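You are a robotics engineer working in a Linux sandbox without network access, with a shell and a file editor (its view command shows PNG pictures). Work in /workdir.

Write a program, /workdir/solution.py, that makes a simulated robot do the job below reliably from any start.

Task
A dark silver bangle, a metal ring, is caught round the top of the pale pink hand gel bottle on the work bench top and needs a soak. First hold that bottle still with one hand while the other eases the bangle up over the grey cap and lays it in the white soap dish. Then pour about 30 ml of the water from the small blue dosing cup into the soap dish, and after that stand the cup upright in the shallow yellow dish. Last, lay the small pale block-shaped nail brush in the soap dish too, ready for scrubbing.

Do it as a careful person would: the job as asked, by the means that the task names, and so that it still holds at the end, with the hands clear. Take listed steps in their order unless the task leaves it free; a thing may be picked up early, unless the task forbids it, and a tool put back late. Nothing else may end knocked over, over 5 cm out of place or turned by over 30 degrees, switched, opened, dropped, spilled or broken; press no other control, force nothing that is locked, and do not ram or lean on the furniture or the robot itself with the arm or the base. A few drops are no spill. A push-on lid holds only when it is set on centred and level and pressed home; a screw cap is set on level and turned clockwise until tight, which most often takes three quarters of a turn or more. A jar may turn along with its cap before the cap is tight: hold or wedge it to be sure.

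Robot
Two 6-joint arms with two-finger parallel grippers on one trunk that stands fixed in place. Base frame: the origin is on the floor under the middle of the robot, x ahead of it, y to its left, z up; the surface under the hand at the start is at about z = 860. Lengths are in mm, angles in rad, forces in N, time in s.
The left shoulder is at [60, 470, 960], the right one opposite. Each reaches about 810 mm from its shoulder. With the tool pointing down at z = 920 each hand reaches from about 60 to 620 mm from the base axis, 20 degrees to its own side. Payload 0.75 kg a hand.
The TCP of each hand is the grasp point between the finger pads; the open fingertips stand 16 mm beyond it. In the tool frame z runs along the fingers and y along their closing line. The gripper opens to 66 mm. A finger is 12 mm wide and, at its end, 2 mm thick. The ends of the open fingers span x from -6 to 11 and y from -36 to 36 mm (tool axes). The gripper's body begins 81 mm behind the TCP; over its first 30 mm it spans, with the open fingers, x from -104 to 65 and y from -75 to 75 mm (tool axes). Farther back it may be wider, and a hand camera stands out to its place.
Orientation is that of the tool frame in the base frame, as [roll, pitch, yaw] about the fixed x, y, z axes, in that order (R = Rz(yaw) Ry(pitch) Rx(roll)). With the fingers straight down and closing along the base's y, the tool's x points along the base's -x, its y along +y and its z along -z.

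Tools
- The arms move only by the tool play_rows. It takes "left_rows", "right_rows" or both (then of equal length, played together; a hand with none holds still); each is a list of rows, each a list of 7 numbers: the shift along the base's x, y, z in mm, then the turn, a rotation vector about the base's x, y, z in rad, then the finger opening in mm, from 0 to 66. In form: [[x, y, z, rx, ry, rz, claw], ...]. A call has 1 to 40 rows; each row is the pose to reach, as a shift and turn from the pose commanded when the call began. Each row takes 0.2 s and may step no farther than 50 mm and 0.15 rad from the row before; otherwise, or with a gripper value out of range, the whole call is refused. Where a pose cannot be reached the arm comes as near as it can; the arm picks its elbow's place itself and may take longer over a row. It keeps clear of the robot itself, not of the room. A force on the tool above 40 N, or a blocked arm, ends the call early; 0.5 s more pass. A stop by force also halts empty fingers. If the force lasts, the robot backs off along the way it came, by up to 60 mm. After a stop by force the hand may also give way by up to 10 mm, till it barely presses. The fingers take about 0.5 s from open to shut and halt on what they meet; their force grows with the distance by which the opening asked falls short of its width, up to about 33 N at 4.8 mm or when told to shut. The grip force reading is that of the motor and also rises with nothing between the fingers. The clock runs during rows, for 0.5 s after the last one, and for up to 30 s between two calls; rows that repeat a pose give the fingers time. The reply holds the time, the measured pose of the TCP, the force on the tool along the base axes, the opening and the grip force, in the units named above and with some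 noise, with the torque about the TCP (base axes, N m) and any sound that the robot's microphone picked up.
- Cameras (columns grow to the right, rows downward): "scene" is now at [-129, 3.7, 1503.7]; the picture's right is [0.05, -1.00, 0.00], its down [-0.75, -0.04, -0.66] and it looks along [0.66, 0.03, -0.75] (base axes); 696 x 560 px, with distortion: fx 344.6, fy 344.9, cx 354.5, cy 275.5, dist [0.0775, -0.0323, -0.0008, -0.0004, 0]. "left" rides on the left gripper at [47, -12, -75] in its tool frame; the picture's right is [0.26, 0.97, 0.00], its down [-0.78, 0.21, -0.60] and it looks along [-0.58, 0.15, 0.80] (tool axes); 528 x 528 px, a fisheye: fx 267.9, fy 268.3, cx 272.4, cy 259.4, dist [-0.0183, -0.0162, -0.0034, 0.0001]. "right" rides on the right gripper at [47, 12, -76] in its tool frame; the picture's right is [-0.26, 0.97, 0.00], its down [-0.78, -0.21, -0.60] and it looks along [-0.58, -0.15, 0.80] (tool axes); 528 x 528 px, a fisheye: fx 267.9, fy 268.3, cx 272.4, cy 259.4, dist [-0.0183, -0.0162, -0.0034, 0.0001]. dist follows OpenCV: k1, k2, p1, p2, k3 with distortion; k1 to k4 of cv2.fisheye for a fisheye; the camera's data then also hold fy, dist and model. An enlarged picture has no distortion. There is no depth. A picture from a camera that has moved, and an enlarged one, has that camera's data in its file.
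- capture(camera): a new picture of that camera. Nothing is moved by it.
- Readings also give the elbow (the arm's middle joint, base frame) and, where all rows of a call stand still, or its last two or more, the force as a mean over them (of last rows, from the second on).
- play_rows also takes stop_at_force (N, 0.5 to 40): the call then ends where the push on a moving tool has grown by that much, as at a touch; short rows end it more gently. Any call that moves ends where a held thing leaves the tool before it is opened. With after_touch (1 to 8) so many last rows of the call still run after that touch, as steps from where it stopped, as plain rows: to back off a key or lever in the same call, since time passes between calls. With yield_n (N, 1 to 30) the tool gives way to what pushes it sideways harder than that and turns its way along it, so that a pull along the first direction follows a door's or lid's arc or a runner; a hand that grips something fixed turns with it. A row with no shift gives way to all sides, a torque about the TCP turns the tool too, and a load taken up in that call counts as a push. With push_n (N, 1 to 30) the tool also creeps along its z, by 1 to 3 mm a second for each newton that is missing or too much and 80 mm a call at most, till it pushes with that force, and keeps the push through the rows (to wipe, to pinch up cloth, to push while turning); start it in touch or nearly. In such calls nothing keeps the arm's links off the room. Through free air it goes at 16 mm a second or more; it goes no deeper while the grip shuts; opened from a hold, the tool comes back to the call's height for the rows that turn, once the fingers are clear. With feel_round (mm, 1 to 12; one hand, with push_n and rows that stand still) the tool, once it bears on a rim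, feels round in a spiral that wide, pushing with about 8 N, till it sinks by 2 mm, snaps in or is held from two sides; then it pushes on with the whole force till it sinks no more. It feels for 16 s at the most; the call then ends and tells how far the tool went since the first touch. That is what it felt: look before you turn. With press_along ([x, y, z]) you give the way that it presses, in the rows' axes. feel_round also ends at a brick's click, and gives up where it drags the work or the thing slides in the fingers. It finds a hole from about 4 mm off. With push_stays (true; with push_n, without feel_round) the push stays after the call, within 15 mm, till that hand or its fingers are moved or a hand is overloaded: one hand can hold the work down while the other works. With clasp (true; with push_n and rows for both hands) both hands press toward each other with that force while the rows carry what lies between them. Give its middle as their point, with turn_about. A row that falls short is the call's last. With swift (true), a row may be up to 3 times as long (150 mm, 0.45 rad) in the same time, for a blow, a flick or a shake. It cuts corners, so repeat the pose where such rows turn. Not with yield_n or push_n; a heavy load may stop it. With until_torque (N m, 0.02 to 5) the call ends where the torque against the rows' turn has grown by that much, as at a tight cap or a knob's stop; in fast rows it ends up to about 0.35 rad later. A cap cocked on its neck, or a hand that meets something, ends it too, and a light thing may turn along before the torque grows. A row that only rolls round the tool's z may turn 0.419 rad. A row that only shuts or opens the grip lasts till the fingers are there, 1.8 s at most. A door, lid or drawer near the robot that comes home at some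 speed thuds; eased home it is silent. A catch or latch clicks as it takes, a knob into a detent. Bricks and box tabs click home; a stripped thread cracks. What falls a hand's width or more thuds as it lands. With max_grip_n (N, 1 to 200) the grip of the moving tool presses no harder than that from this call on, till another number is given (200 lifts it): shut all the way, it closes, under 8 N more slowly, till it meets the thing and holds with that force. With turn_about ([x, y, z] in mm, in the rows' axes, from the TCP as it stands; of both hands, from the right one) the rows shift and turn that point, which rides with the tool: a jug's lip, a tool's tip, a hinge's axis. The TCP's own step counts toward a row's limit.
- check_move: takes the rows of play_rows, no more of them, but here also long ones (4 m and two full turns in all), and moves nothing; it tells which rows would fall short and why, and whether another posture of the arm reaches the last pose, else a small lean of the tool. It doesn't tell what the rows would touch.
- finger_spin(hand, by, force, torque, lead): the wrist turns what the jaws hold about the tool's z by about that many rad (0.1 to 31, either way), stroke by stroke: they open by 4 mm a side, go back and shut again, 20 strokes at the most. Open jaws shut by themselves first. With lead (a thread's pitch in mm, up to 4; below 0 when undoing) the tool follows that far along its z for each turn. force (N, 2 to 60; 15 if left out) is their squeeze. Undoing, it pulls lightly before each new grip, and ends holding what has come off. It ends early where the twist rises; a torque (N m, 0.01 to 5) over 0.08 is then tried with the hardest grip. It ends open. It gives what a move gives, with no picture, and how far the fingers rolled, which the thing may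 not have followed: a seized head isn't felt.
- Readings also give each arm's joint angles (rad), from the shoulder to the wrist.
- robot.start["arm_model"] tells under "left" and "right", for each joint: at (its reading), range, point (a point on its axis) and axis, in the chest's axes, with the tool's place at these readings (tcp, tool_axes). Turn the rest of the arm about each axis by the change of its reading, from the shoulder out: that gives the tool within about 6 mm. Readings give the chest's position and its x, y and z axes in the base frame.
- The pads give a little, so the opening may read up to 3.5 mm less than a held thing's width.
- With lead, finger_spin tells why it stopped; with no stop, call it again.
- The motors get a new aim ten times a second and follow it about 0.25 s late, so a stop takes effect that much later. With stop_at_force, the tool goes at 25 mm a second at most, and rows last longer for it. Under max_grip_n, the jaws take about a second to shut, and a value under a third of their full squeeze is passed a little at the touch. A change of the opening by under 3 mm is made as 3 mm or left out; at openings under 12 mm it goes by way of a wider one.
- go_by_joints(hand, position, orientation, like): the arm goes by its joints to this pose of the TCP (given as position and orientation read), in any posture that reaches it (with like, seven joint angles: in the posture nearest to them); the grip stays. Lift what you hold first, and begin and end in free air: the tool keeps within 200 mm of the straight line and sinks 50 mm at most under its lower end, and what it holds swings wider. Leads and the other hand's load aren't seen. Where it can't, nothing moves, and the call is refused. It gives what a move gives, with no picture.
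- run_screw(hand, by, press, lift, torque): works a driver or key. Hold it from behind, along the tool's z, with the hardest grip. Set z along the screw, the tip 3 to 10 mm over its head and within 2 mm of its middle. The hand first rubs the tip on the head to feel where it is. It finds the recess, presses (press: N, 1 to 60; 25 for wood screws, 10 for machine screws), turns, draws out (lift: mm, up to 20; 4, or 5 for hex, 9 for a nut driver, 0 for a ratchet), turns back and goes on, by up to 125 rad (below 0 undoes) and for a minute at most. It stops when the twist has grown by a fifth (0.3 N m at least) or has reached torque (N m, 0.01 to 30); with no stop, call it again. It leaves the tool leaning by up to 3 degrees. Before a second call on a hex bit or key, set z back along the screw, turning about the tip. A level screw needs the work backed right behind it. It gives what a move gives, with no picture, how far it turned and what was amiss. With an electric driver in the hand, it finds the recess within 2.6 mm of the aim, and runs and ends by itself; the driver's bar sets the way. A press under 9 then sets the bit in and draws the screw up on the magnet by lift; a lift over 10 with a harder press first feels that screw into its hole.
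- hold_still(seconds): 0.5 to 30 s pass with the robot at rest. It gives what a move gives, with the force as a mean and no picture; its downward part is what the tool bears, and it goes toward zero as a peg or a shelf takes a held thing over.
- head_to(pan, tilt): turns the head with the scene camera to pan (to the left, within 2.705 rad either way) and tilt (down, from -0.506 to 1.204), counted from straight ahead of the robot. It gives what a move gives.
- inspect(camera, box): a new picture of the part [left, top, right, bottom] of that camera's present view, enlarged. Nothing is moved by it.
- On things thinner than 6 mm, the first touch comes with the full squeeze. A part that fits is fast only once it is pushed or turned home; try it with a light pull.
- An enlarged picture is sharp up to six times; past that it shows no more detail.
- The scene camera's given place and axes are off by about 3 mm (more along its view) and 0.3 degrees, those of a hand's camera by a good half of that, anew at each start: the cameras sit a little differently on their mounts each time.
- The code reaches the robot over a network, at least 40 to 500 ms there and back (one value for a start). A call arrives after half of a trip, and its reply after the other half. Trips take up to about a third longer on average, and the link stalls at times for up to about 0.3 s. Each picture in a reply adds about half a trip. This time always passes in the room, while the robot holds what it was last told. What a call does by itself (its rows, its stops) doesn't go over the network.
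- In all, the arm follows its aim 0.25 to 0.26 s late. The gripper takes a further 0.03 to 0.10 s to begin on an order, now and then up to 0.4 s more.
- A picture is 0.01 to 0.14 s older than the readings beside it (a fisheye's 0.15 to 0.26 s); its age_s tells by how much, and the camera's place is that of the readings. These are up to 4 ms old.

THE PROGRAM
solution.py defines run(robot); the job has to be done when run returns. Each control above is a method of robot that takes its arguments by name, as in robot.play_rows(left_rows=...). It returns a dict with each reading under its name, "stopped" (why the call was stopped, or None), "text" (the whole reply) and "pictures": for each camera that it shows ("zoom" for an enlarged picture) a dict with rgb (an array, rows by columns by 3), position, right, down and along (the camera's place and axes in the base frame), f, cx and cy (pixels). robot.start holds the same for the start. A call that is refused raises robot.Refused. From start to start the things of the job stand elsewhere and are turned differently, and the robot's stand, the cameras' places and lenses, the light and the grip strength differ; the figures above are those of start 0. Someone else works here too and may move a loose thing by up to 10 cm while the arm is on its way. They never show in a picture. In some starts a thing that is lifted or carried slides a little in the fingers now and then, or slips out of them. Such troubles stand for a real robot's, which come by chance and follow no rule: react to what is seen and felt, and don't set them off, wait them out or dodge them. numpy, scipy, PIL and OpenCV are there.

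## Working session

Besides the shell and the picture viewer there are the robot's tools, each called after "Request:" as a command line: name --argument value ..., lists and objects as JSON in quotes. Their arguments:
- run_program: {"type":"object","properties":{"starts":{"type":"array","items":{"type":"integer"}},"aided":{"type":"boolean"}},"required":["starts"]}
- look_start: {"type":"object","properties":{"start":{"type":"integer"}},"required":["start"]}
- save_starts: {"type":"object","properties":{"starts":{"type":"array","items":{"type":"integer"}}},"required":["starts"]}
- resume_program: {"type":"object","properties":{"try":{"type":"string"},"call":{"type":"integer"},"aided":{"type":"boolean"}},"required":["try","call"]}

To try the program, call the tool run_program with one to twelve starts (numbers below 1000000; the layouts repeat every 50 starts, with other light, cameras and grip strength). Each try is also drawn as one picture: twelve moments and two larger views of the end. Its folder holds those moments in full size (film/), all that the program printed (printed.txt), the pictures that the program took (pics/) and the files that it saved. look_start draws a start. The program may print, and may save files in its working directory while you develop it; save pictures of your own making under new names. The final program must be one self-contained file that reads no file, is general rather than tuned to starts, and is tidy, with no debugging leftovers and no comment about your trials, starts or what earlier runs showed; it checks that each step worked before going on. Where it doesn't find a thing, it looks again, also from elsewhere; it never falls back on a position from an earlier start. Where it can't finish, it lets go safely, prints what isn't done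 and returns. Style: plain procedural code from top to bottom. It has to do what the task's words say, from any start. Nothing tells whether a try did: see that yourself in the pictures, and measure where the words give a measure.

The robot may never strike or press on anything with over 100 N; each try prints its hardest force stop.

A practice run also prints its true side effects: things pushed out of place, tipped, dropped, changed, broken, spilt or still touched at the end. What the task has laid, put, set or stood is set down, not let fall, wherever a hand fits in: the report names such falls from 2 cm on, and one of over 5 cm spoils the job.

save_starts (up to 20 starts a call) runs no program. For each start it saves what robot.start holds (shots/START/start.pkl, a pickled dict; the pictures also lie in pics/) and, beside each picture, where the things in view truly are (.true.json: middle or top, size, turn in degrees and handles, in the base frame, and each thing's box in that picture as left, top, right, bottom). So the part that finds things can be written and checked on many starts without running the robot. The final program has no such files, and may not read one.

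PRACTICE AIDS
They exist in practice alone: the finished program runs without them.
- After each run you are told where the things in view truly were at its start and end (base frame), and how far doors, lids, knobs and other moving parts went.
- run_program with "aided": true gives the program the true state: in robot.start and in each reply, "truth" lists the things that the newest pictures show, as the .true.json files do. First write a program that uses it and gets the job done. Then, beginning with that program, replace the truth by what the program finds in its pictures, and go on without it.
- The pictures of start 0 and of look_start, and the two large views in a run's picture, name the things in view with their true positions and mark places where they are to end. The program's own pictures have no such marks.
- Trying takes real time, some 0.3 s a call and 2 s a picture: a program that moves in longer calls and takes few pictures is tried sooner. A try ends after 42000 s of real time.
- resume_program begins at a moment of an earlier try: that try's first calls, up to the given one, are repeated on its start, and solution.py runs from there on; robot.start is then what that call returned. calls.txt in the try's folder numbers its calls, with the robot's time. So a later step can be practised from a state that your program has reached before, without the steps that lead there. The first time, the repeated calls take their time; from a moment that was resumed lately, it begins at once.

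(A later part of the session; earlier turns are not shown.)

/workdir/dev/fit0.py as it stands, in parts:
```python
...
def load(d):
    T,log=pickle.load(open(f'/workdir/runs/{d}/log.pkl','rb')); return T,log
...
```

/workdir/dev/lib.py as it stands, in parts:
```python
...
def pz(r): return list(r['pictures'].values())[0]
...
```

```bash
cd /workdir && cat src/a_geom.py src/b_see.py
```

```text
"""Take a bangle off a bottle, lay it in a soap dish, pour water on it and add a nail brush.

Lengths are in mm and angles in rad. A pose is a 4 x 4 matrix in the base frame; the pose of a
thing is that of the middle of its foot, the bangle's that of its centre.
"""
import itertools
from types import SimpleNamespace

import cv2
import numpy as np
from scipy.spatial import cKDTree
from scipy.spatial.transform import Rotation

BENCH = 860.0
BENCH_AREA = (150, 660, -460, 520)
UP = np.array([0.0, 0.0, 1.0])

BOTTLE_RADIUS, BOTTLE_HEIGHT, CAP_RADIUS = 29.1, 136.0, 15.3
RING_RADIUS, RING_TUBE, RING_SEAT = 29.6, 4.5, 95.5
CUP_HEIGHT, CUP_FLOOR, CUP_WALL = 54.8, 2.8, 2.0
CUP_FOOT_RADIUS, CUP_RIM_RADIUS = 21.4, 25.7
SOAP_AXES, SOAP_WALL, SOAP_HEIGHT, SOAP_FLOOR = (57.5, 45.0), 3.5, 46.5, 5.0
YELLOW_HEIGHT, YELLOW_FLOOR = 20.0, 3.0
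BRUSH_HEIGHT = 13.0
TIP = np.array([2.4, 0.0, 16.0])
OPEN = 66.0


class Setback(Exception):
    """Something is not as expected; the step may be tried again after a new look."""


class Unfinished(Exception):
    """A step that cannot be done."""


# ---------------------------------------------------------------- geometry

def unit(v):
    v = np.asarray(v, float)
    return v / (np.linalg.norm(v, axis=-1, keepdims=True) + 1e-12)


def turned(vector):
    return cv2.Rodrigues(np.array(vector, float))[0]


def turn_of(matrix):
    return Rotation.from_matrix(matrix[:3, :3]).as_rotvec()


def pose_of(place, turn=np.eye(3)):
    pose = np.eye(4)
    pose[:3, :3], pose[:3, 3] = turn, place
    return pose


def shifted(pose, shift):
    return pose_of(pose[:3, 3] + shift, pose[:3, :3])


def backed(pose, distance):
    return shifted(pose, -distance * pose[:3, 2])


def turned_about(pivot, vector):
    turn = turned(vector)
    return pose_of(pivot - turn @ pivot, turn)


def inverse(pose):
    return np.linalg.inv(pose)


def carried(pose, points):
    return np.asarray(points, float) @ pose[:3, :3].T + pose[:3, 3]


def heading(angle):
    return np.array([np.cos(angle), np.sin(angle), 0.0])


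def bearing(vector):
    return np.arctan2(vector[1], vector[0])


def tilt_of(pose):
    return np.arccos(np.clip(pose[2, 2], -1, 1))


def angle_between(a, b):
    return np.arccos(np.clip(unit(a) @ unit(b), -1, 1))


def gap(a, b):
    return np.linalg.norm(a[:3, 3] - b[:3, 3])


def between(a, b, share):
    turn = turned(share * turn_of(b[:3, :3] @ a[:3, :3].T))
    return pose_of(a[:3, 3] + share * (b[:3, 3] - a[:3, 3]), turn @ a[:3, :3])


def step_between(a, b):
    """The shift and the turn, about the base axes, that lead from one pose to another."""
    return np.r_[b[:3, 3] - a[:3, 3], turn_of(b[:3, :3] @ a[:3, :3].T)]


def stepped(pose, step):
    return pose_of(pose[:3, 3] + step[:3], turned(step[3:]) @ pose[:3, :3])


def tool_turn(azimuth, lean, roll=0.0):
    """Fingers leaning from straight down toward an azimuth; at roll 0 the camera is beneath."""
    return turned(azimuth * UP) @ turned([0, np.pi - lean, 0]) @ turned(roll * UP)


def oval(a, b, z, count=48):
    angle = np.linspace(0, 2 * np.pi, count, endpoint=False)
    return np.stack([a * np.cos(angle), b * np.sin(angle), np.full(count, float(z))], 1)


def circle(radius, z, count=48):
    return oval(radius, radius, z, count)


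def rounded_box(length, width, corner, z):
    points = circle(corner, z, 32) @ turned(np.pi / 32 * UP)
    return points + np.sign(points) * [length / 2 - corner, width / 2 - corner, 0]


def cup_radius(z):
    return CUP_FOOT_RADIUS + (CUP_RIM_RADIUS - CUP_FOOT_RADIUS) * z / CUP_HEIGHT


def finger_corners(side, width, back):
    """The corners of a finger's cross-section that far behind its tip, in the tool frame."""
    taper = min(back, 58)
    inner, outer = width / 2 + 0.099 * taper, width / 2 + 2.1 + 0.435 * taper
    return np.array([[x, side * y, TIP[2] - back]
                     for x in (-2.5 - 0.358 * taper, 7.4 + 0.2 * taper) for y in (inner, outer)])


# ---------------------------------------------------------------- pictures

def view_of(picture):
    """A picture with its camera's pose and, for each pixel, how well it has each colour."""
    view = dict(picture)
    axes = Rotation.from_matrix(np.stack([picture[k] for k in ("right", "down", "along")], 1))
    view["pose"] = pose_of(picture["position"], axes.as_matrix())
    view["smooth"] = cv2.GaussianBlur(picture["rgb"].astype(np.float32), (0, 0), 0.8)
    red, green, blue = cv2.split(np.log(view["smooth"] + 6))
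    warm, gold = red - green, green - blue
    wood = (abs(warm - 0.2) < 0.17) & (abs(gold - 0.39) < 0.17) & (green > 4.3)
    if wood.mean() > 0.05:
        warm = warm + np.clip(0.2 - np.median(warm[wood]), -0.1, 0.1)
        gold = gold + np.clip(0.38 - np.median(gold[wood]), -0.1, 0.1)
    light = green - (np.median(green[wood]) if wood.mean() > 0.05 else 5.2)
    lit = ramp(light, -1.0, -0.7)
    pale = ramp(gold, 0.28, 0.16) * ramp(warm + gold, -0.27, -0.15) * lit
    neutral = pale * ramp(warm, 0.17, 0.1)
    view["colour"] = {
        "blue": ramp(warm + gold, -0.08, -0.28) * ramp(light, -1.6, -1.2),
        "yellow": ramp(gold, 0.52, 0.7) * ramp(warm, 0.32, 0.22) * lit,
        "pale": pale,
        "pink": ramp(gold, 0.17, 0.08) * ramp(warm, 0.07, 0.15) * lit,
        "grey": neutral,
        "white": neutral * ramp(light, -0.35, -0.1),
        "dark": ramp(light, -0.45, -0.85),
    }
    view["blueness"] = blue - red
    view["bare"] = np.float32(np.hypot(warm - 0.2, gold - 0.38) < 0.17)
    view["black"] = (light < -0.85) & (warm + gold > -0.2)
    view["hidden"] = np.zeros(wood.shape, np.uint8)
    return view


def ramp(values, zero, one):
    return np.clip((values - zero) / (one - zero), 0, 1).astype(np.float32)


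def project(view, points):
    x, y, z = ((np.atleast_2d(points) - view["pose"][:3, 3]) @ view["pose"][:3, :3]).T
    k = view.get("dist")
    if view.get("model") == "fisheye":
        radius = np.hypot(x, y) + 1e-9
        angle = np.minimum(np.arctan2(radius, z), 1.45)
        scale = angle * np.polyval([k[3], k[2], k[1], k[0], 1], angle ** 2) / radius
        x, y = x * scale, y * scale
    else:
        x, y = x / np.maximum(z, 1), y / np.maximum(z, 1)
        if k is not None:
            r2 = np.minimum(x * x + y * y, 2.5)
            scale = np.polyval([k[4], k[1], k[0], 1], r2)
            x, y = (x * scale + 2 * k[2] * x * y + k[3] * (r2 + 2 * x * x),
                    y * scale + 2 * k[3] * x * y + k[2] * (r2 + 2 * y * y))
    return np.stack([view["f"] * x + view["cx"], view.get("fy", view["f"]) * y + view["cy"]], 1)


def sampled(image, pixels, outside=0):
    pixels = np.clip(pixels, -9999, 9999).astype(np.float32)
    return cv2.remap(image, pixels[..., 0], pixels[..., 1], cv2.INTER_LINEAR,
                     borderValue=(outside,) * 3)


def hide(view, points):
    """Leave out the part of a view that a convex solid covers."""
    pixels = np.clip(project(view, points), -9999, 9999).astype(np.int32)
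    cv2.fillConvexPoly(view["hidden"], cv2.convexHull(pixels), 1)


# ---------------------------------------------------------------- finding things by colour

def patch(points, hole=None):
    """A flat convex patch, with or without a hole, as height and polygons."""
    return points[0, 2], [points[:, :2]] + ([] if hole is None else [hole[:, :2]])


PATCHES = {
    "bottle": [("grey", 0.3, patch(circle(12, BOTTLE_HEIGHT))),
               ("grey", -0.2, patch(circle(29, BOTTLE_HEIGHT), circle(22, 0))),
               ("pale", 0.4, patch(circle(24, 40))),
               ("pale", -0.3, patch(circle(56, 30), circle(46, 0))),
               ("pink", 0.4, patch(circle(27, 25))),
               ("pink", 0.3, patch(circle(20, 70)))],
    "cup": [("blue", 0.6, patch(circle(25, CUP_HEIGHT), circle(17, 0))),
            ("blue", 0.5, patch(circle(19, 20))),
            ("blue", -1.0, patch(circle(56, 30), circle(44, 0)))],
    "soap dish": [("white", 1.0, patch(oval(55, 43, SOAP_HEIGHT), oval(36, 26, 0))),
                  ("white", -1.0, patch(oval(70, 58, SOAP_HEIGHT), oval(60, 48, 0)))],
    "yellow dish": [("yellow", 1.0, patch(rounded_box(118, 88, 26, YELLOW_HEIGHT),
                                          rounded_box(90, 60, 15, 0))),
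                    ("yellow", -1.0, patch(rounded_box(144, 114, 36, YELLOW_HEIGHT),
                                           rounded_box(124, 94, 28, 0)))],
    "brush": [("white", 1.0, patch(rounded_box(42, 16, 1, BRUSH_HEIGHT))),
              ("pale", -1.5, patch(rounded_box(66, 40, 8, BRUSH_HEIGHT),
                                   rounded_box(52, 26, 3, 0)))],
    "bangle": [("dark", 1.3, patch(circle(33, 0), circle(27, 0))),
               ("dark", -0.6, patch(circle(22, 0), circle(14, 0))),
               ("dark", -0.9, patch(circle(46, 0), circle(39, 0)))],
}
OBLONG = ("soap dish", "yellow dish", "brush")


def candidates(view, name, area, level=BENCH, cell=2.0):
    """The places in an area that look most like the thing, as (likeness, pose), best first."""
    margin = 76
    xs = np.arange(area[0] - margin, area[1] + margin, cell)
    ys = np.arange(area[2] - margin, area[3] + margin, cell)
    grid = np.stack([*np.meshgrid(xs, ys), np.full((len(ys), len(xs)), level)], -1)
    layers = [sampled(view["colour"][colour],
                      project(view, grid.reshape(-1, 3) + z * UP).reshape(len(ys), len(xs), 2))
              for colour, _, (z, _) in PATCHES[name]]
    yaws = np.radians(np.arange(0, 180, 10) if name in OBLONG else [0])
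    half = int(margin / cell)
    scores = np.zeros((len(yaws), len(ys), len(xs)), np.float32)
    for score, yaw in zip(scores, yaws):
        for layer, (_, weight, (_, polygons)) in zip(layers, PATCHES[name]):
            kernel = np.zeros((2 * half + 1, 2 * half + 1), np.float32)
            corners = [(p @ turned(yaw * UP)[:2, :2].T / cell + half) * 16 for p in polygons]
            cv2.fillPoly(kernel, [c.astype(np.int32) for c in corners], 1.0, shift=4)
            score += weight * cv2.filter2D(layer, -1, kernel / kernel.sum())
    best = np.pad(scores.max(0)[half:-half, half:-half], half, constant_values=-1)
    found = []
    for _ in range(3):
        row, column = np.unravel_index(best.argmax(), best.shape)
        yaw = yaws[scores[:, row, column].argmax()]
        found.append((float(best[row, column]), pose_of(grid[row, column], turned(yaw * UP))))
        cv2.circle(best, (int(column), int(row)), int(30 / cell), -1, -1)
    return found


# ---------------------------------------------------------------- outlines
# An outline is a list of (points, tangents, colour). The colour, where one is named, lies on
# the side to the right of the tangent as the picture shows it.

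def hull_outline(points, eye, colour, count=60):
    axis = unit(points.mean(0) - eye)
    across = unit(np.cross(axis, [0.31, 0.53, 0.79]))
    flat = (points - eye) @ np.stack([across, np.cross(axis, across)], 1)
    flat *= 1000 / np.maximum((points - eye) @ axis, 1)[:, None]
    order = cv2.convexHull(flat.astype(np.float32), returnPoints=False).ravel()
    order = np.r_[order, order[0]]
    run = np.r_[0, np.cumsum(np.linalg.norm(np.diff(flat[order], axis=0), axis=1))]
    at = (np.arange(count) + 0.5) / count * run[-1]
    edge = np.searchsorted(run, at) - 1
    start, end = points[order[edge]], points[order[edge + 1]]
    share = (at - run[edge]) / (run[edge + 1] - run[edge])
    return start + share[:, None] * (end - start), unit(end - start), colour


def line_outline(start, end, colour, count):
    share = np.linspace(0.1, 0.9, count)[:, None]
    return start + share * (end - start), np.tile(unit(end - start), (count, 1)), colour


def part(curve, keep):
    return curve[0][keep], curve[1][keep], curve[2]


def ring_outline(eye):
    centres = circle(RING_RADIUS, 0, 56)
    along = unit(np.cross(UP, centres))
    toward = eye - centres
    toward -= along * np.sum(toward * along, 1, keepdims=True)
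    sine = np.minimum(RING_TUBE / np.linalg.norm(toward, axis=1, keepdims=True), 0.9)
    aside = np.cross(along, unit(toward)) * np.sqrt(1 - sine ** 2)
    return [(centres + RING_TUBE * (unit(toward) * sine + side * aside), -side * along, "dark")
            for side in (1, -1)]


def outline(name, eye):
    """The edges that a thing shows to an eye, in the thing's own frame."""
    if name == "bangle":
        return ring_outline(eye)
    if name == "bottle":
        cap = np.vstack([circle(CAP_RADIUS, 120.5), circle(CAP_RADIUS, BOTTLE_HEIGHT - 0.3)])
        body = hull_outline(np.vstack([circle(BOTTLE_RADIUS, 4), circle(BOTTLE_RADIUS, 80)]),
                            eye, None, 70)
        return [hull_outline(cap, eye, None, 50), part(body, abs(body[0][:, 2] - 42) < 37)]
    if name == "cup":
        rim = circle(CUP_RIM_RADIUS, CUP_HEIGHT)
        solid = np.vstack([rim, circle(cup_radius(3), 3), circle(CUP_FOOT_RADIUS - 2, 0.3)])
        curves = [hull_outline(solid, eye, "blue", 90)]
        if eye[2] > CUP_HEIGHT + 10:
            curves.append(hull_outline(circle(CUP_RIM_RADIUS - CUP_WALL, CUP_HEIGHT), eye, None))
        return curves
    if name == "soap dish":
        outer = hull_outline(oval(*SOAP_AXES, SOAP_HEIGHT), eye, "grey", 100)
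        inner = hull_outline(oval(*np.subtract(SOAP_AXES, SOAP_WALL), SOAP_HEIGHT), eye, None, 80)
        outward = [np.sum(unit(np.cross(c[1], -UP))[:, :2] * unit(eye - c[0])[:, :2], 1)
                   for c in (outer, inner)]
        return [part(outer, outward[0] < 0.12), part(inner, outward[1] > 0.12)]
    if name == "yellow dish":
        solid = np.vstack([rounded_box(119.5, 89.5, 26, z) for z in (17.5, YELLOW_HEIGHT)])
        return [hull_outline(solid, eye, "yellow", 100)]
    if name == "brush":
        solid = np.vstack([rounded_box(44, 18, 0.3, z) for z in (10.5, BRUSH_HEIGHT)])
        return [hull_outline(solid, eye, "grey", 70)]
    curves = []
    for side in (-1, 1):
        tip, middle, root = (finger_corners(side, OPEN, back) for back in (0, 25, 45))
        for start, end, count in ((root[0], tip[0], 20), (tip[0], tip[2], 10),
                                  (tip[3], middle[3], 14)):
            curves.append(line_outline(*(start, end)[::side], "dark", count))
    return curves


# ---------------------------------------------------------------- aligning outlines with edges

def edges_near(view, points, tangents, colour, reach, by_colour):
    """For outline points: the distance in mm to the edge beside each, the change of that
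    distance with a shift of the point, the edge's strength and whether the point is in sight."""
    pixels = project(view, points)
    along = unit(project(view, points + 0.1 * tangents) - pixels)
    normal = np.stack([along[:, 1], -along[:, 0]], 1)
    slope = np.stack([np.sum((project(view, points + step) - pixels) * normal, 1)
                      for step in 0.1 * np.eye(3)], 1) / 0.1
    scale = np.linalg.norm(slope, axis=1) + 1e-9
    reach = float(np.clip(reach * np.median(scale), 1.5, 60))
    offsets = np.arange(-np.ceil(reach) - 3, np.ceil(reach) + 3.1, 0.5)
    lines = pixels[:, None] + normal[:, None] * offsets[None, :, None]
    shade = sampled(view["smooth"], lines)
    strength = np.zeros(lines.shape[:2])
    strength[:, 1:-1] = np.linalg.norm(shade[:, 2:] - shade[:, :-2], axis=2)
    strength = strength / (strength + 6)
    if colour:
        share = sampled(view["colour"][colour], lines)
        fall = np.zeros_like(strength)
        fall[:, 5:-5] = np.clip(share[:, :-10] - share[:, 10:], 0, 1)
        strength *= cv2.blur(fall, (3, 1)) if by_colour else 0.5 + 0.5 * (fall.max(1)[:, None])
    rows = np.arange(len(points))
    peak = (strength[:, 1:-1] >= strength[:, :-2]) & (strength[:, 1:-1] >= strength[:, 2:])
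    nearness = np.exp(-0.5 * (offsets / reach) ** 2) * (abs(offsets) <= reach)
    merit = strength[:, 1:-1] * peak * nearness[1:-1]
    best = merit.argmax(1) + 1
    before, top, after = (strength[rows, best + k] for k in (-1, 0, 1))
    offset = offsets[best] + 0.25 * np.clip((after - before) / (2 * top - before - after + 1e-9),
                                            -1, 1)
    beside = lines[:, abs(offsets) <= 3]
    blocked = view["hidden"] if colour == "dark" else view["hidden"] | view["black"]
    in_sight = sampled(blocked, beside, 1).max(1) == 0
    weight = top * (merit.max(1) > 0) * in_sight
    return offset / scale, slope / scale[:, None], weight, in_sight, 1 / scale


def align(views, things, pivot, spread, reach):
    """The rigid motion that lays the outlines of things, given as (name, pose), on the edges
    in the views. spread tells how far it is likely to shift along and turn about the base axes
    at the pivot. Also returns the share of the outline that is matched and that is in sight."""
    spread = np.maximum(spread, 1e-5)
    state, motion = np.zeros(6), np.eye(4)
    steps = 9
    for step, radius in enumerate(np.geomspace(reach, 0.7, steps)):
        found = []
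        for view, (name, pose) in itertools.product(views, things):
            pose = motion @ pose
            for points, tangents, colour in outline(name, carried(inverse(pose),
                                                                  view["pose"][:3, 3])):
                if len(points):
                    points = carried(pose, points)
                    found.append((points, *edges_near(view, points, tangents @ pose[:3, :3].T,
                                                      colour, radius, radius > 1.2)))
        points, miss, slope, weight, in_sight, pixel = map(np.concatenate, zip(*found))
        jacobian = np.hstack([slope, np.cross(points - pivot - state[:3], slope)])
        noise = np.maximum(0.25 * radius, np.maximum(0.25, 0.5 * pixel))
        change = np.zeros(6)
        for _ in range(4):
            left = (miss - jacobian @ change) / noise
            trust = weight ** 2 / (1 + left ** 2) / noise ** 2 * (radius > 1.2 and 2 or 0.5)
            change = np.linalg.solve((jacobian.T * trust) @ jacobian + np.diag(spread ** -2.0),
                                     jacobian.T @ (trust * miss) - state / spread ** 2)
        state += change
        motion = shifted(turned_about(pivot, state[3:]), state[:3])
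    matched = (weight > 0.25) & (abs(miss - jacobian @ change) < np.maximum(0.5, 0.8 * pixel))
    return motion, matched.sum() / max(in_sight.sum(), 1), in_sight.mean()
```

```bash
cd /workdir && cat src/c_arm.py src/d_plan.py
```

```text
# ---------------------------------------------------------------- arms

SHOULDERS = {"left": np.array([60.0, 470.0, 960.0]), "right": np.array([60.0, -470.0, 960.0])}
UPPER_ARM, KINK, FOREARM, WRIST_TO_TCP = 305.9, 0.197, 300.0, 200.0
READING_DOUBT = np.diag([7.0, 7.0, 6.0, 0.04, 0.04, 0.04]) ** 2


def tool_at(side, joints):
    waist, shoulder, elbow, twist, bend, roll = joints
    plane = turned(-waist * UP)
    upper, fore = (plane @ turned([0, shoulder + angle, 0]) for angle in (KINK, elbow))
    turn = fore @ turned(-twist * UP) @ turned([0, bend, 0]) @ turned(-roll * UP)
    return pose_of(SHOULDERS[side] + UPPER_ARM * upper[:, 2] + FOREARM * fore[:, 2]
                   + WRIST_TO_TCP * turn[:, 2], turn)


def wrist_of(side, pose):
    return pose[:3, 3] - WRIST_TO_TCP * pose[:3, 2] - SHOULDERS[side]


def joints_at(side, pose):
    wrist = wrist_of(side, pose)
    fold = np.arccos(np.clip((wrist @ wrist - UPPER_ARM ** 2 - FOREARM ** 2)
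                             / (2 * UPPER_ARM * FOREARM), -1, 0.98))
    upper = (np.arctan2(np.hypot(*wrist[:2]), wrist[2])
             - np.arctan2(FOREARM * np.sin(fold), UPPER_ARM + FOREARM * np.cos(fold)))
    turn = (turned(bearing(wrist) * UP) @ turned([0, upper + fold, 0])).T @ pose[:3, :3]
    return np.array([-bearing(wrist), upper - KINK, fold + KINK, -bearing(turn[:, 2]),
                     tilt_of(turn), np.arctan2(-turn[2, 1], -turn[2, 0])])


def friction_at(side, pose):
    """By how much each joint trails its aim, to either side."""
    shoulder = 0.0055 + 0.00003 * np.hypot(*wrist_of(side, pose)[:2])
    return np.array([0.002, shoulder, 0.007, 0.001, 0.003, 0.001])


def new_arm(robot, side):
    """An arm's state. error is the step from where the tool is read to where it is seen to be,
    and doubt its covariance. slack is how far each joint's aim is pushed into its friction.
    mount is the camera's pose on the tool as given and eye as measured. load names the thing in
    the fingers, and hold is its pose on the tool."""
    arm = SimpleNamespace(robot=robot, side=side, claw=OPEN, error=np.zeros(6),
                          doubt=READING_DOUBT, slack=np.zeros(6), load=None, hold=None)
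    take_readings(arm, robot.start)
    view = view_of(robot.start["pictures"][side])
    arm.mount = arm.eye = inverse(arm.read) @ view["pose"]
    arm.eye_match = 0.7
    return arm


def take_readings(arm, reply):
    turn = Rotation.from_euler("xyz", reply[arm.side + "_orientation"]).as_matrix()
    arm.read = pose_of(reply[arm.side + "_position"], turn)
    arm.width = reply[arm.side + "_width"]


def tool_of(arm):
    return stepped(arm.read, arm.error)


def play(arm, steps, **options):
    rows = [[*map(float, step), float(arm.claw)] for step in steps]
    reply = arm.robot.play_rows(**{arm.side + "_rows": rows}, **options)
    take_readings(arm, reply)
    if arm.load and arm.width < 2.5:
        lost, arm.load = arm.load, None
        raise Setback(f"the {lost} has slipped out of the fingers")
    if reply["stopped"]:
        raise Setback(f"the {arm.side} arm was stopped: {reply['stopped']}")


def move(arm, goal, speed=30.0, rest=1):
    """A smooth, straight move at up to that many mm a row, and so many rows at rest. Each joint
    is aimed ahead by its friction, so that one that turns back does not stick."""
    start, end = arm.read, stepped(goal, -arm.error)
    step = step_between(start, end)
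    length = max(np.linalg.norm(step[:3]), 330 * np.linalg.norm(step[3:]))
    count = int(1.3 * length / speed) + 2
    if count + rest > 37 or np.linalg.norm(step[3:]) > 2.6:
        move(arm, between(tool_of(arm), goal, 0.5), speed, 0)
        return move(arm, goal, speed, rest)
    joints = joints_at(arm.side, start)
    aim = tool_at(arm.side, joints + arm.slack)
    steps = [np.zeros(6)]
    for share in np.linspace(0, 1, count + 1)[1:]:
        pose = between(start, end, share - 0.3 * np.sin(2 * np.pi * share) / (2 * np.pi))
        joints, before = joints_at(arm.side, pose), joints
        friction = friction_at(arm.side, pose)
        arm.slack = np.clip(arm.slack + 8 * (joints - before), -friction, friction)
        step = step_between(aim, tool_at(arm.side, joints + arm.slack))
        change = step - steps[-1]
        parts = int(max(np.linalg.norm(change[:3]) / 49, np.linalg.norm(change[3:]) / 0.145)) + 1
        steps += list(np.linspace(steps[-1], step, parts + 1)[1:])
    kept = np.exp(-length / 400)
    arm.doubt = kept * arm.doubt + (1 - kept) * READING_DOUBT
    play(arm, (steps[1:] + [steps[-1]] * rest)[:40])


def settle(arm, goal, tolerance=2.5, speed=20.0):
    """Move until the tool is within the tolerance, given as one length or along its axes."""
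    for _ in range(4):
        if np.linalg.norm(carried(inverse(goal), tool_of(arm)[:3, 3]) / tolerance) < 1:
            return
        move(arm, goal, speed)


def set_claw(arm, opening, force=None):
    arm.claw = opening
    play(arm, [np.zeros(6)], **({"max_grip_n": force} if force else {}))
# ---------------------------------------------------------------- room to move

def surface(profile, narrowing=1.0):
    """Points all over a round or oval thing whose profile is given as (radius, height)."""
    return np.vstack([oval(radius, narrowing * radius, z, int(1.5 * radius) + 1)
                      for start, end in zip(profile, profile[1:])
                      for radius, z in np.linspace(start, end,
                                                   int(np.hypot(*np.subtract(end, start)) / 4) + 2)])


def block(low, high, spacing):
    """Points all over a box between two corners."""
    axes = [np.linspace(a, b, int((b - a) / spacing) + 2) for a, b in zip(low, high)]
    points = np.stack(np.meshgrid(*axes), -1).reshape(-1, 3)
    return points[((points == low) | (points == high)).any(1)]


SHAPES = {
    "bottle": surface([(BOTTLE_RADIUS, 0), (BOTTLE_RADIUS, 82), (13, 112), (CAP_RADIUS, 120),
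                       (CAP_RADIUS, BOTTLE_HEIGHT), (0, BOTTLE_HEIGHT)]),
    "bangle": np.vstack([circle(RING_RADIUS + x, z) for x, z, _ in circle(RING_TUBE, 0, 8)]),
    "cup": surface([(0, 0), (CUP_FOOT_RADIUS, 0), (CUP_RIM_RADIUS, CUP_HEIGHT)]),
    "soap dish": surface([(0, 0), (42, 0), (SOAP_AXES[0], 34), (SOAP_AXES[0], SOAP_HEIGHT),
                          (SOAP_AXES[0] - SOAP_WALL, SOAP_HEIGHT)], SOAP_AXES[1] / SOAP_AXES[0]),
    "yellow dish": block((-58, -43, 0), (58, 43, YELLOW_HEIGHT), 6),
    "brush": block((-25, -12, 0), (25, 12, BRUSH_HEIGHT), 4),
}
HAND_PARTS = [block((-26, -76, -104), (26, 76, -66), 20), block((26, -25, -102), (65, 25, -74), 20),
              block((-106, -24, -144), (-26, 24, -98), 20), block((-40, -26, -230), (26, 26, -104), 30)]
HAND = np.vstack(HAND_PARTS)
TRAVEL_HEIGHT = BENCH + 200
PARKED = {"left": np.array([300.0, 480.0, 1150.0]), "right": np.array([300.0, -480.0, 1150.0])}


def finger_points(width):
    return np.vstack([finger_corners(side, width, back) for side in (-1, 1)
                      for back in (0, 4, 8, 13, 19, 26, 34, 43, 53, 65, 78)])


def middle_of(job, name):
    return carried(job.things[name], SHAPES[name][:, 2].max() / 2 * UP * (name != "bangle"))


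def load_points(arm):
    return carried(arm.hold, SHAPES[arm.load][::3]) if arm.load else np.zeros((0, 3))


def other_arm(job, arm):
    return job.right if arm is job.left else job.left


def room_for(job, arm, touched=()):
    """What the hand's body must keep clear of, and what its fingers and their load must."""
    other = other_arm(job, arm)
    points = {name: carried(pose, SHAPES[name]) for name, pose in job.things.items()
              if name != arm.load}
    points["hand"] = carried(tool_of(other), np.vstack([HAND, finger_points(other.width)]))
    return (cKDTree(np.vstack(list(points.values()))),
            cKDTree(np.vstack([p for name, p in points.items() if name not in touched])))


def strain(side, poses):
    """How near a series of poses takes the arm to its limits; about 1 is still easy."""
    joints = np.array([joints_at(side, pose) for pose in poses])
    reach = np.linalg.norm([wrist_of(side, pose) for pose in poses], axis=1)
    excess = np.array([(reach.max() - 555) / 25, (reach.max() - 592) / 2, (240 - reach.min()) / 40,
                       (0.42 - joints[:, 4].min()) / 0.12, (joints[:, 4].max() - 1.9) / 0.1,
                       (abs(joints[:, [3, 5]]).max() - 2.4) / 0.2,
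                       (abs(np.diff(joints, axis=0)).max(initial=0) - 1.4) / 0.5])
    return np.sum(np.maximum(excess, 0) ** 2)


def crowding(job, room, poses, ends):
    """How near a series of poses takes the hand, and the points at its end, to other things."""
    body, ends = (np.vstack([carried(pose, points) for pose in poses]) for points in (HAND, ends))

    def nearest(tree, points):
        return min(tree.query(points, distance_upper_bound=50)[0].min(), 50)

    clutter = nearest(job.clutter, np.vstack([body, ends]))
    terms = [(nearest(room[0], body), 26, 16), (nearest(room[1], ends), 14, 16),
             (body[:, 2].min() - BENCH, 24, 16), (clutter, 50, 4), (clutter, 18, 12)]
    return sum(weight * max(1 - distance / wish, 0) ** 2 for distance, wish, weight in terms)


def ranked(job, arm, options, ends, touched=(), count=1):
    """The best of some options, each given as (cost, poses), with strain and crowding added."""
    room, best = room_for(job, arm, touched), []
    for cost, poses in sorted(options, key=lambda option: option[0]):
        bar = best[count - 1][0] if len(best) >= count else np.inf
        if cost >= bar:
            break
        cost += strain(arm.side, poses)
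        if cost < bar:
            best.append((cost + crowding(job, room, poses, ends), poses))
            best.sort(key=lambda option: option[0])
    return best[:count]


def cheapest(job, arm, options, width, touched=()):
    cost, poses = ranked(job, arm, options, np.vstack([finger_points(width), load_points(arm)]),
                         touched)[0]
    if cost > 40:
        raise Setback(f"the {arm.side} hand finds no free way")
    return poses


def way(start, end, count=4):
    return [between(start, end, share) for share in np.linspace(0, 1, count)]


def travel(arm, goal):
    """Move high above the things; by way of the parking place where a joint would wrap round."""
    joints = np.array([joints_at(arm.side, pose) for pose in way(tool_of(arm), goal, 30)])
    if abs(np.diff(joints, axis=0)).max() > 1.5 and arm.load != "cup":
        twist = (joints[0, 5] + joints[-1, 5] + joints[0, 3] + joints[-1, 3]) / 2
        halfway = between(tool_of(arm), goal, 0.5)[:3, 3]
        place = SHOULDERS[arm.side] + 400 * heading(bearing(halfway - SHOULDERS[arm.side]))
        azimuth = bearing(place - SHOULDERS[arm.side])
        move(arm, pose_of(place + 150 * UP, tool_turn(azimuth, 0.2, -np.clip(twist, -2, 2))), 45, 0)
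    move(arm, goal, 22 if arm.load == "cup" else 45, 2)


def rise(job, arm):
    """Take the hand up to where it can travel, drawing it back as far as it needs."""
    start = tool_of(arm)
    if start[2, 3] < TRAVEL_HEIGHT - 12:
        inward = -heading(bearing(start[:3, 3] - SHOULDERS[arm.side]))
        top = shifted(start, (TRAVEL_HEIGHT - start[2, 3]) * UP)
        options = [(back / 100, way(start, shifted(top, back * direction))[1:])
                   for back in (0, 30, 60, 100) for direction in (inward, -start[:3, 2] * [1, 1, 0])]
        ends = np.vstack([finger_points(arm.width), load_points(arm)])
        move(arm, ranked(job, arm, options, ends)[0][1][-1], 22 if arm.load == "cup" else 40, 0)


def park(job, arm):
    """Take the hand out of the scene camera's way; a cup stays upright."""
    rise(job, arm)
    goal = pose_of(PARKED[arm.side], tool_turn(0, 0))
    if arm.load == "cup":
        goal = pose_of(PARKED[arm.side] + [130, -60, -40], cup_turn(arm, -0.3))
    if gap(tool_of(arm), goal) > 30:
        travel(arm, goal)


def cup_turn(arm, azimuth):
    """The tool's turn that holds its cup upright, with the fingers toward an azimuth."""
    turn = arm.hold[:3, :3].T
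    return turned((azimuth - bearing(turn[:, 2])) * UP) @ turn


def lookout(job, arm, name, near):
    """A pose at travel height from which the hand's camera sees a thing, with a free way down."""
    forward = heading(bearing(near[:3, 2] + 0.2 * unit(near[:3, 3] - SHOULDERS[arm.side])))
    best_sight = unit([-0.12, 0, 1])
    options = []
    for pitch, back in itertools.product((0,) if arm.load == "cup" else (-0.25, 0, 0.25, 0.5),
                                         range(-30, 200, 30)):
        pose = pose_of([*(near[:3, 3] - back * forward)[:2], TRAVEL_HEIGHT],
                       turned(pitch * np.cross(UP, forward)) @ near[:3, :3])
        sight = carried(inverse(pose), middle_of(job, name)) - arm.eye[:3, 3]
        options.append(((angle_between(sight, best_sight) / 0.3) ** 2 + abs(back) / 150
                        + abs(pitch), way(pose, near)))
    return cheapest(job, arm, options, arm.width)[0]
```

```bash
cd /workdir && cat dev/lib.py && cat dev/err7.py && cat dev/clut.py && cat dev/explore4.py
```

```text
import glob, pickle, json, sys, time
for f in sorted(glob.glob('/workdir/src/[a-y]_*.py')): exec(compile(open(f).read(),f,'exec'),globals())
np.set_printoptions(suppress=True,linewidth=200,precision=2)
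NAMES={'bottle':'hand gel bottle','cup':'dosing cup','soap dish':'soap dish','yellow dish':'coin dish','brush':'nail brush','bangle':'silver bangle'}
def truth_poses(things):
    T={t['name']:t for t in things if 'centre' in t}; o={}
    for n,m in NAMES.items():
        if m in T:
            c=T[m]['centre']; o[n]=pose_of([c[0],c[1],c[2]+0.5 if n=='bangle' else T[m]['foot_top_z'][0]],turned(np.radians(T[m]['yaw'])*UP))
    return o
def shot(i):
    s=pickle.load(open(f'/workdir/shots/{i}/start.pkl','rb'))
    th=[t for c in('scene','left','right') for t in json.load(open(f'/workdir/shots/{i}/pics/000_{c}.true.json'))['things']]
    return s,truth_poses(th),th
def overlay(view,things,scale=1,crop=None):
    im=view['rgb'][:,:,::-1].copy(); im[view['hidden']>0]=im[view['hidden']>0]//2+np.uint8([0,40,0])
    im=cv2.resize(im,None,fx=scale,fy=scale,interpolation=cv2.INTER_CUBIC)
    for n,pose in things:
        for P,T,c in outline(n,carried(inverse(pose),view['pose'][:3,3])):
            for u,v in (project(view,carried(pose,P)) if len(P) else []):
                if abs(u)<5000 and abs(v)<5000: cv2.circle(im,(int(((u+.5)*scale-.5)*16),int(((v+.5)*scale-.5)*16)),18,(0,0,255) if c else (0,200,0),-1,cv2.LINE_AA,4)
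    return im
def tile(ims,cols,W,out='/workdir/view/a.png'):
    ims=[cv2.resize(i,(W,int(i.shape[0]*W/i.shape[1])),interpolation=cv2.INTER_AREA) for i in ims]; H=max(i.shape[0] for i in ims)
    ims=[np.pad(i,((0,H-i.shape[0]),(0,0),(0,0))) for i in ims]
    while len(ims)%cols: ims.append(0*ims[0])
    cv2.imwrite(out,np.vstack([np.hstack(ims[r:r+cols]) for r in range(0,len(ims),cols)]))
def pz(r): return list(r['pictures'].values())[0]
COL=[(200,0,0),(0,0,220),(0,150,0),(150,0,150),(0,150,200),(90,90,90)]
def plot(series,title='',W=800,H=190,xs=None,dots=True):
    im=np.full((H,W,3),255,np.uint8); a=np.concatenate([np.ravel(s) for s in series]); lo,hi=np.nanmin(a),np.nanmax(a); hi+=1e-9
    X=[np.arange(len(s)) for s in series] if xs is None else xs; x0,x1=min(np.min(x) for x in X),max(np.max(x) for x in X)+1e-9
    st=10**np.floor(np.log10((hi-lo)/2)); st*=1 if (hi-lo)/st<7 else 2 if (hi-lo)/st<14 else 5
    Y=lambda v:H-12-(v-lo)/(hi-lo)*(H-24)
    for g in np.arange(np.ceil(lo/st),hi/st)*st:
        cv2.line(im,(40,int(Y(g))),(W,int(Y(g))),(220,220,220)); cv2.putText(im,'%g'%round(g,4),(0,int(Y(g))+4),0,.35,(0,0,0))
    for k,(s,x) in enumerate(zip(series,X)):
        P=np.stack([40+(np.array(x)-x0)/(x1-x0)*(W-45),Y(np.array(s))],1); P=P[np.isfinite(P).all(1)].astype(np.int32)
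        cv2.polylines(im,[P],False,COL[k%6],1,cv2.LINE_AA)
        if dots:
            for p in P: cv2.circle(im,tuple(map(int,p)),2,COL[k%6],-1)
    cv2.putText(im,title+'  x %g..%g'%(round(x0,2),round(x1,2)),(45,12),0,.45,(0,0,0)); return im
def read_pose(r,h): return pose_of(r[h+'_position'],Rotation.from_euler('xyz',r[h+'_orientation']).as_matrix())
import sys; sys.path.insert(0,'dev')
from lib import *
import kin
def mask_hand(v,tool,width=66):
    for side in(-1,1):
        for a,b in((0,20),(20,40),(40,60),(60,80)):
            hide(v,carried(tool,np.vstack([finger_corners(side,width,a),finger_corners(side,width,b)])))
    v['hidden']=cv2.dilate(v['hidden'],np.ones((5,5),np.uint8))
    yy,xx=np.mgrid[:528,:528]; v['hidden'][(np.hypot(xx-264,yy-264)>255)|(yy>440)]=1
for k in sys.argv[1:]:
    st,T,log=pickle.load(open(f'runs/007_start{k}/log.pkl','rb'))
    P=truth_poses(T.values()); ims=[]; mount={}
    for tag,h,rd,r in log:
        if h is None: continue
        v=view_of(pz(r)); tool=read_pose(rd,h)
        m,sc,_=align([v],[('fingers',tool)],tool[:3,3],[3,3,3,0,0,0],5)
        cal=tool[:3,:3].T@m[:3,3]
        v['pose']=shifted(v['pose'],-m[:3,3]); im0=overlay(v,[('fingers',tool)])
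        mask_hand(v,tool)
        th=list(P.items())
        # things hide each other
        m,s2,vis=align([v],th,tool[:3,3],[8,8,8,.05,.05,.05],12)
        true=inverse(m)@tool; dp=true[:3,3]-tool[:3,3]; dr=turn_of(true@inverse(tool))
        q=np.array(rd[h+'_joint angles']); p,R,pts,axs=kin.fk(h,q,True); J=np.vstack([np.cross(axs,p-pts).T,axs.T])
        print(k,tag.ljust(5),h[0],'cal',cal.round(1),'%.2f'%sc,'| %.2f'%s2,'dp',dp.round(1),'dr',np.degrees(dr).round(1),'tool dp',(tool[:3,:3].T@dp).round(1),'dr',np.degrees(tool[:3,:3].T@dr).round(1),'dq',np.degrees(np.linalg.solve(J,np.r_[dp,dr])).round(1))
        im=overlay(v,[(n,m@p) for n,p in th]+[('fingers',tool)],1); cv2.putText(im,tag,(5,20),0,.7,(0,0,255),2); ims.append(im)
tile(ims,4,500)
import sys; sys.path.insert(0,'dev')
from lib import *
ims=[];z=[]
for k in (1,2,11,13):
    st,T,log=pickle.load(open(f'runs/007_start{k}/log.pkl','rb'))
    v=view_of(pz(log[0][3]))
    red,green,blue=cv2.split(np.log(v['smooth']+6)); warm,gold=red-green,green-blue
    xs=np.arange(150,760,2.);ys=np.arange(-460,520,2.); g=np.stack([*np.meshgrid(xs,ys),np.full((len(ys),len(xs)),860.)],-1)
    px=project(v,g.reshape(-1,3)).reshape(len(ys),len(xs),2)
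    W,G=sampled(warm,px),sampled(gold,px); d=np.hypot(W-np.median(W),G-np.median(G))
    top=sampled(v['rgb'],px)[:,:,::-1].copy(); m=np.clip(d/0.2*255,0,255).astype(np.uint8)
    a=np.hstack([top,cv2.cvtColor(m,cv2.COLOR_GRAY2BGR)]); ims.append(np.vstack([np.rot90(x[::-1],1) for x in (top,cv2.cvtColor(m,cv2.COLOR_GRAY2BGR))]))
    zz=pz(log[3][3])['rgb'][140:420,200:500,::-1]; z.append(cv2.resize(zz,(490,457),interpolation=cv2.INTER_CUBIC))
cv2.imwrite('view/a.png',np.vstack([np.hstack(ims),np.hstack(z)]))
import pickle
def read_pose(r,h): return pose_of(r[h+'_position'],Rotation.from_euler('xyz',r[h+'_orientation']).as_matrix())
def run(robot):
    st=robot.start; aim={h:read_pose(st,h) for h in('left','right')}; log=[]
    def go(tag,poses,step=35,extra=0):
        D={h:(p[:3,3]-aim[h][:3,3],turn_of(p[:3,:3]@aim[h][:3,:3].T)) for h,p in poses.items()}
        n=int(max(1,*[max(np.ceil(np.linalg.norm(d)/step),np.ceil(np.linalg.norm(rv)/0.12)) for d,rv in D.values()]))
        r=robot.play_rows(**{h+'_rows':[[*map(float,d*k/n),*map(float,rv*k/n),66] for k in list(range(1,n+1))+[n]*extra] for h,(d,rv) in D.items()})
        aim.update(poses)
        if r['stopped']: print('STOP',r['stopped'])
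        log.append((tag,dict(aim),{k:v for k,v in r.items() if k not in('pictures','truth')}))
    def still(tag,s):
        r=robot.hold_still(seconds=s); log.append((tag,dict(aim),{k:v for k,v in r.items() if k not in('pictures','truth')}))
    go('park',{h:pose_of([300,s*480,1150],tool_turn(0,0)) for h,s in(('left',1),('right',-1))})
    az=-0.9
    P={'left':pose_of([400,-60,1080],tool_turn(az,np.radians(58),-np.pi/2)),'right':pose_of([420,-330,1060],tool_turn(np.radians(72),np.radians(64)))}
    go('to',P); still('still',1); still('still',3); still('still',10)
    wave=np.r_[np.arange(3,22,3),np.arange(18,-22,-3),np.arange(-18,1,3)]
    for tag,d in(('z',UP),('rad',heading(az)),('lat',heading(az+np.pi/2))):
        for s in wave: go(tag,{h:shifted(p,s*d) for h,p in P.items()})
        still('still',3)
    for k in range(3): go('same',P)
    for s in (0.5,1,1.5,1,0.5,0): go('tiny',{h:shifted(p,s*UP) for h,p in P.items()})
    pickle.dump((st['arm_model'],log),open('log.pkl','wb'))
    print(log[5][2]['text'])
```

View /workdir/start0/pics/000_scene.png

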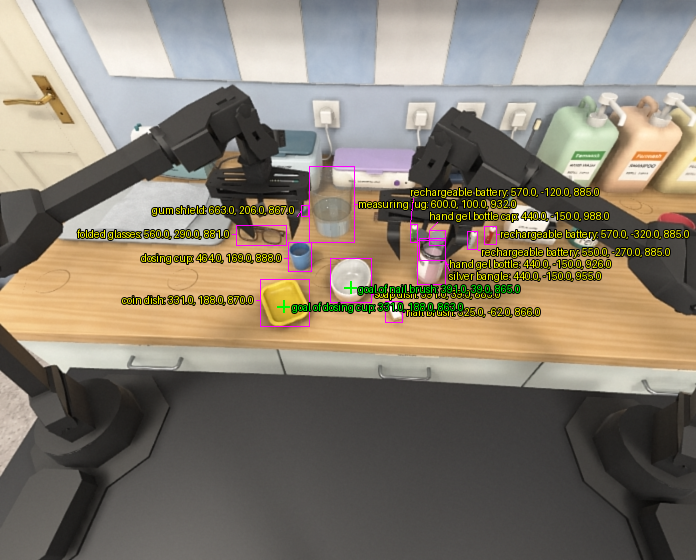

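```bash
cd /workdir && python dev/err7.py 1 2>&1 | cut -c1-200; python - <<'E'
import sys; sys.path.insert(0,'dev')
from lib import *
st,T,log=pickle.load(open('runs/007_start1/log.pkl','rb'))
for tag,h,rd,r in log: 
    p=pz(r); print(tag,h,p['rgb'].shape,{k:(np.round(v,2) if not isinstance(v,str) else v) for k,v in p.items() if k in('f','cx','cy','age_s')})
print(list(st.keys()))
for n,t in T.items(): print(n,t)
E
```

```text
1 bview r cal [ 0.4 -0.4  2.7] 1.00 | 0.68 dp [ 1.6  0.8 -2.4] dr [-0.2  1.  -0.3] tool dp [ 1.6 -1.3  2.1] dr [-0.1  0.5  0.9] dq [ 0.1  0.5 -0.4 -0.5 -0.1  1.2]
1 bpre  r cal [-0.4 -0.4  2.1] 0.97 | 0.58 dp [-2.1 -2.9 -2.3] dr [-0.2  0.7 -0.3] tool dp [ 3.5  1.1 -2. ] dr [-0.   0.4  0.6] dq [-0.3 -0.2  0.6 -0.3 -0.   0.4]
1 rview l cal [ 2.4 -0.9  0.4] 0.94 | 0.75 dp [ 1.7 -1.3 -3.1] dr [0.6 0.6 1.6] tool dp [-0.3  1.4  3.5] dr [-0.9 -1.3 -0.8] dq [ 0.4  1.  -1.6 -1.4  2.1  2.1]
1 rpre  l cal [ 2.3 -1.4  0.1] 0.97 | 0.78 dp [ 2.1 -2.3 -3.1] dr [0.5 0.4 1.9] tool dp [0.1 1.  4.3] dr [-0.6 -1.6 -0.9] dq [ 0.5  1.3 -2.1 -2.6  2.3  3.5]
1 lay   l cal [ 2.1 -1.6 -0.5] 1.00 | 0.74 dp [ 1.8 -1.5 -1.2] dr [1.5 2.7 2.2] tool dp [-0.2 -1.4  2.3] dr [-2.9 -0.4 -2.3] dq [ 0.1  1.9 -3.9 -0.6  5.   2.9]
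1 cview l cal [ 2.3 -2.1  0.4] 0.99 | 0.67 dp [-0.9 -4.1 -3.5] dr [ 0.2  1.6 -0.3] tool dp [ 0.9 -3.2  4.3] dr [ 1.   1.2 -0.6] dq [ 0.5  0.9 -0.9 -1.8  1.   2.5]
1 cpre  l cal [ 1.2 -2.6 -0.1] 1.00 | 0.67 dp [  1.4 -10.   -1.9] dr [-0.4  1.9 -0.4] tool dp [-4.2 -5.4  7.6] dr [ 1.4  0.9 -1. ] dq [ 1.   1.4 -2.  -4.   0.8  5.6]
1 pour  l cal [ 0.7 -2.3  0.2] 0.94 | 0.72 dp [ 4.7 -0.2 -2.6] dr [0.  0.8 0.7] tool dp [-0.6  2.2  4.9] dr [-0.3  0.7 -0.7] dq [-0.4  1.  -1.5  1.9  0.9 -1.3]
1 pour  l cal [ 0.9 -2.7 -0.6] 1.00 | 0.75 dp [ 4.8  0.3 -3.5] dr [-0.4  0.6  0.5] tool dp [2.2 1.6 5.3] dr [ 0.3  0.2 -0.8] dq [-0.5  0.8 -0.8  1.2 -0.1 -0.6]
1 pour  l cal [ 0.4 -1.2 -0.4] 0.99 | 0.68 dp [ 4.   0.4 -2.8] dr [-0.4  0.2  0.9] tool dp [ 2.4 -0.1  4.3] dr [-0.   0.4 -0.9] dq [-0.3  0.7 -0.5 -0.4  0.   1.2]
scene None (560, 696, 3) {'f': np.float64(299.2), 'cx': np.float64(354.5), 'cy': np.float64(275.5), 'age_s': np.float64(0.02)}
hand gel bottle None (562, 696, 3) {'f': np.float64(2105.5), 'cx': np.float64(-108.7), 'cy': np.float64(480.3), 'age_s': np.float64(0.03)}
soap dish None (562, 696, 3) {'f': np.float64(2088.5), 'cx': np.float64(316.6), 'cy': np.float64(416.1), 'age_s': np.float64(0.04)}
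dosing cup None (562, 696, 3) {'f': np.float64(2105.5), 'cx': np.float64(783.4), 'cy': np.float64(403.3), 'age_s': np.float64(0.04)}
coin dish None (562, 696, 3) {'f': np.float64(2088.5), 'cx': np.float64(434.4), 'cy': np.float64(166.5), 'age_s': np.float64(0.05)}
nail brush None (562, 696, 3) {'f': np.float64(2102.0), 'cx': np.float64(-45.5), 'cy': np.float64(102.5), 'age_s': np.float64(0.05)}
bview right (528, 528, 3) {'f': np.float64(267.9), 'cx': np.float64(272.4), 'cy': np.float64(259.4), 'age_s': np.float64(0.17)}
bpre right (528, 528, 3) {'f': np.float64(267.9), 'cx': np.float64(272.4), 'cy': np.float64(259.4), 'age_s': np.float64(0.16)}
rview left (528, 528, 3) {'f': np.float64(267.9), 'cx': np.float64(272.4), 'cy': np.float64(259.4), 'age_s': np.float64(0.23)}
rpre left (528, 528, 3) {'f': np.float64(267.9), 'cx': np.float64(272.4), 'cy': np.float64(259.4), 'age_s': np.float64(0.22)}
lay left (528, 528, 3) {'f': np.float64(267.9), 'cx': np.float64(272.4), 'cy': np.float64(259.4), 'age_s': np.float64(0.23)}
cview left (528, 528, 3) {'f': np.float64(267.9), 'cx': np.float64(272.4), 'cy': np.float64(259.4), 'age_s': np.float64(0.21)}
cpre left (528, 528, 3) {'f': np.float64(267.9), 'cx': np.float64(272.4), 'cy': np.float64(259.4), 'age_s': np.float64(0.21)}
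pour left (528, 528, 3) {'f': np.float64(267.9), 'cx': np.float64(272.4), 'cy': np.float64(259.4), 'age_s': np.float64(0.2)}
pour left (528, 528, 3) {'f': np.float64(267.9), 'cx': np.float64(272.4), 'cy': np.float64(259.4), 'age_s': np.float64(0.22)}
pour left (528, 528, 3) {'f': np.float64(267.9), 'cx': np.float64(272.4), 'cy': np.float64(259.4), 'age_s': np.float64(0.22)}
['stopped', 'text', 'time', 'left_position', 'left_orientation', 'left_contact_force', 'left_wrist_torque', 'left_width', 'left_grip_force', 'left_joint angles', 'left_elbow', 'right_position', 'right_orientation', 'right_contact_force', 'right_wrist_torque', 'right_width', 'right_grip_force', 'right_joint angles', 'right_elbow', 'chest position', 'chest axes', 'head pan, tilt', 'truth', 'pictures', 'arm_model']
hand gel bottle {'name': 'hand gel bottle', 'centre': [490.0, -150.0, 926.0], 'size': [58.0, 58.0, 133.0], 'yaw': 90.0, 'tilt': 0, 'foot_top_z': [860.0, 993.0]}
silver bangle {'name': 'silver bangle', 'centre': [490.0, -150.0, 955.0], 'size': [73.0, 75.0, 14.0], 'yaw': 90.0, 'tilt': 0, 'foot_top_z': [948.0, 962.0]}
dosing cup {'name': 'dosing cup', 'centre': [465.0, 212.0, 888.0], 'size': [52.0, 51.0, 55.0], 'yaw': -172.0, 'tilt': 0, 'foot_top_z': [860.0, 915.0]}
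soap dish {'name': 'soap dish', 'centre': [490.0, 20.0, 883.0], 'size': [116.0, 90.0, 47.0], 'yaw': 90.0, 'tilt': 0, 'foot_top_z': [860.0, 907.0]}
nail brush {'name': 'nail brush', 'centre': [348.0, -123.0, 866.0], 'size': [50.0, 24.0, 13.0], 'yaw': 25.0, 'tilt': 0, 'foot_top_z': [860.0, 873.0]}
coin dish {'name': 'coin dish', 'centre': [366.0, 61.0, 870.0], 'size': [110.0, 80.0, 20.0], 'yaw': 174.0, 'tilt': 0, 'foot_top_z': [860.0, 880.0]}
hand gel bottle cap {'name': 'hand gel bottle cap', 'centre': [490.0, -150.0, 988.0], 'size': [31.0, 31.0, 16.0], 'yaw': 90.0, 'tilt': 0, 'foot_top_z': [980.0, 996.0]}
rechargeable battery {'name': 'rechargeable battery', 'centre': [620.0, -320.0, 885.0], 'size': [14.0, 14.0, 50.0], 'yaw': 90.0, 'tilt': 0, 'foot_top_z': [860.0, 910.0]}
measuring jug {'name': 'measuring jug', 'centre': [650.0, 100.0, 932.0], 'size': [173.0, 120.0, 145.0], 'yaw': -170.0, 'tilt': 0, 'foot_top_z': [860.0, 1005.0], 'handles': [[571.0, 86.0, 940.0]]}
folded glasses {'name': 'folded glasses', 'centre': [610.0, 290.0, 881.0], 'size': [138.0, 50.0, 41.0], 'yaw': -98.0, 'tilt': 0, 'foot_top_z': [860.0, 901.0]}
alarm test button {'name': 'alarm test button', 'centre': [653.0, -412.0, 937.0], 'handles': [[653.0, -412.0, 940.0]], 'moves': 'slides', 'axis': [0.0, 0.0, -1.0], 'now': -0.0, 'shut_open': [0.0, 3.0]}
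refill pot {'name': 'refill pot', 'centre': [630.0, -560.0, 900.0], 'size': [66.0, 66.0, 80.0], 'yaw': 90.0, 'tilt': 0, 'foot_top_z': [860.0, 940.0]}
travel pot {'name': 'travel pot', 'centre': [610.0, -645.0, 892.0], 'size': [56.0, 56.0, 65.0], 'yaw': 90.0, 'tilt': 0, 'foot_top_z': [860.0, 925.0]}
carbon monoxide alarm {'name': 'carbon monoxide alarm', 'centre': [652.0, -430.0, 899.0], 'size': [122.0, 63.0, 78.0], 'yaw': -100.0, 'tilt': 0, 'foot_top_z': [860.0, 938.0]}
alarm battery cover {'name': 'alarm battery cover', 'centre': [707.0, -488.0, 965.0], 'handles': [[732.0, -488.0, 954.0]], 'moves': 'turns', 'axis': [0.17, 0.98, 0.0], 'pivot': [680.0, -435.0, 938.0], 'now': 165.0, 'shut_open': [0.0, 165.0]}
```

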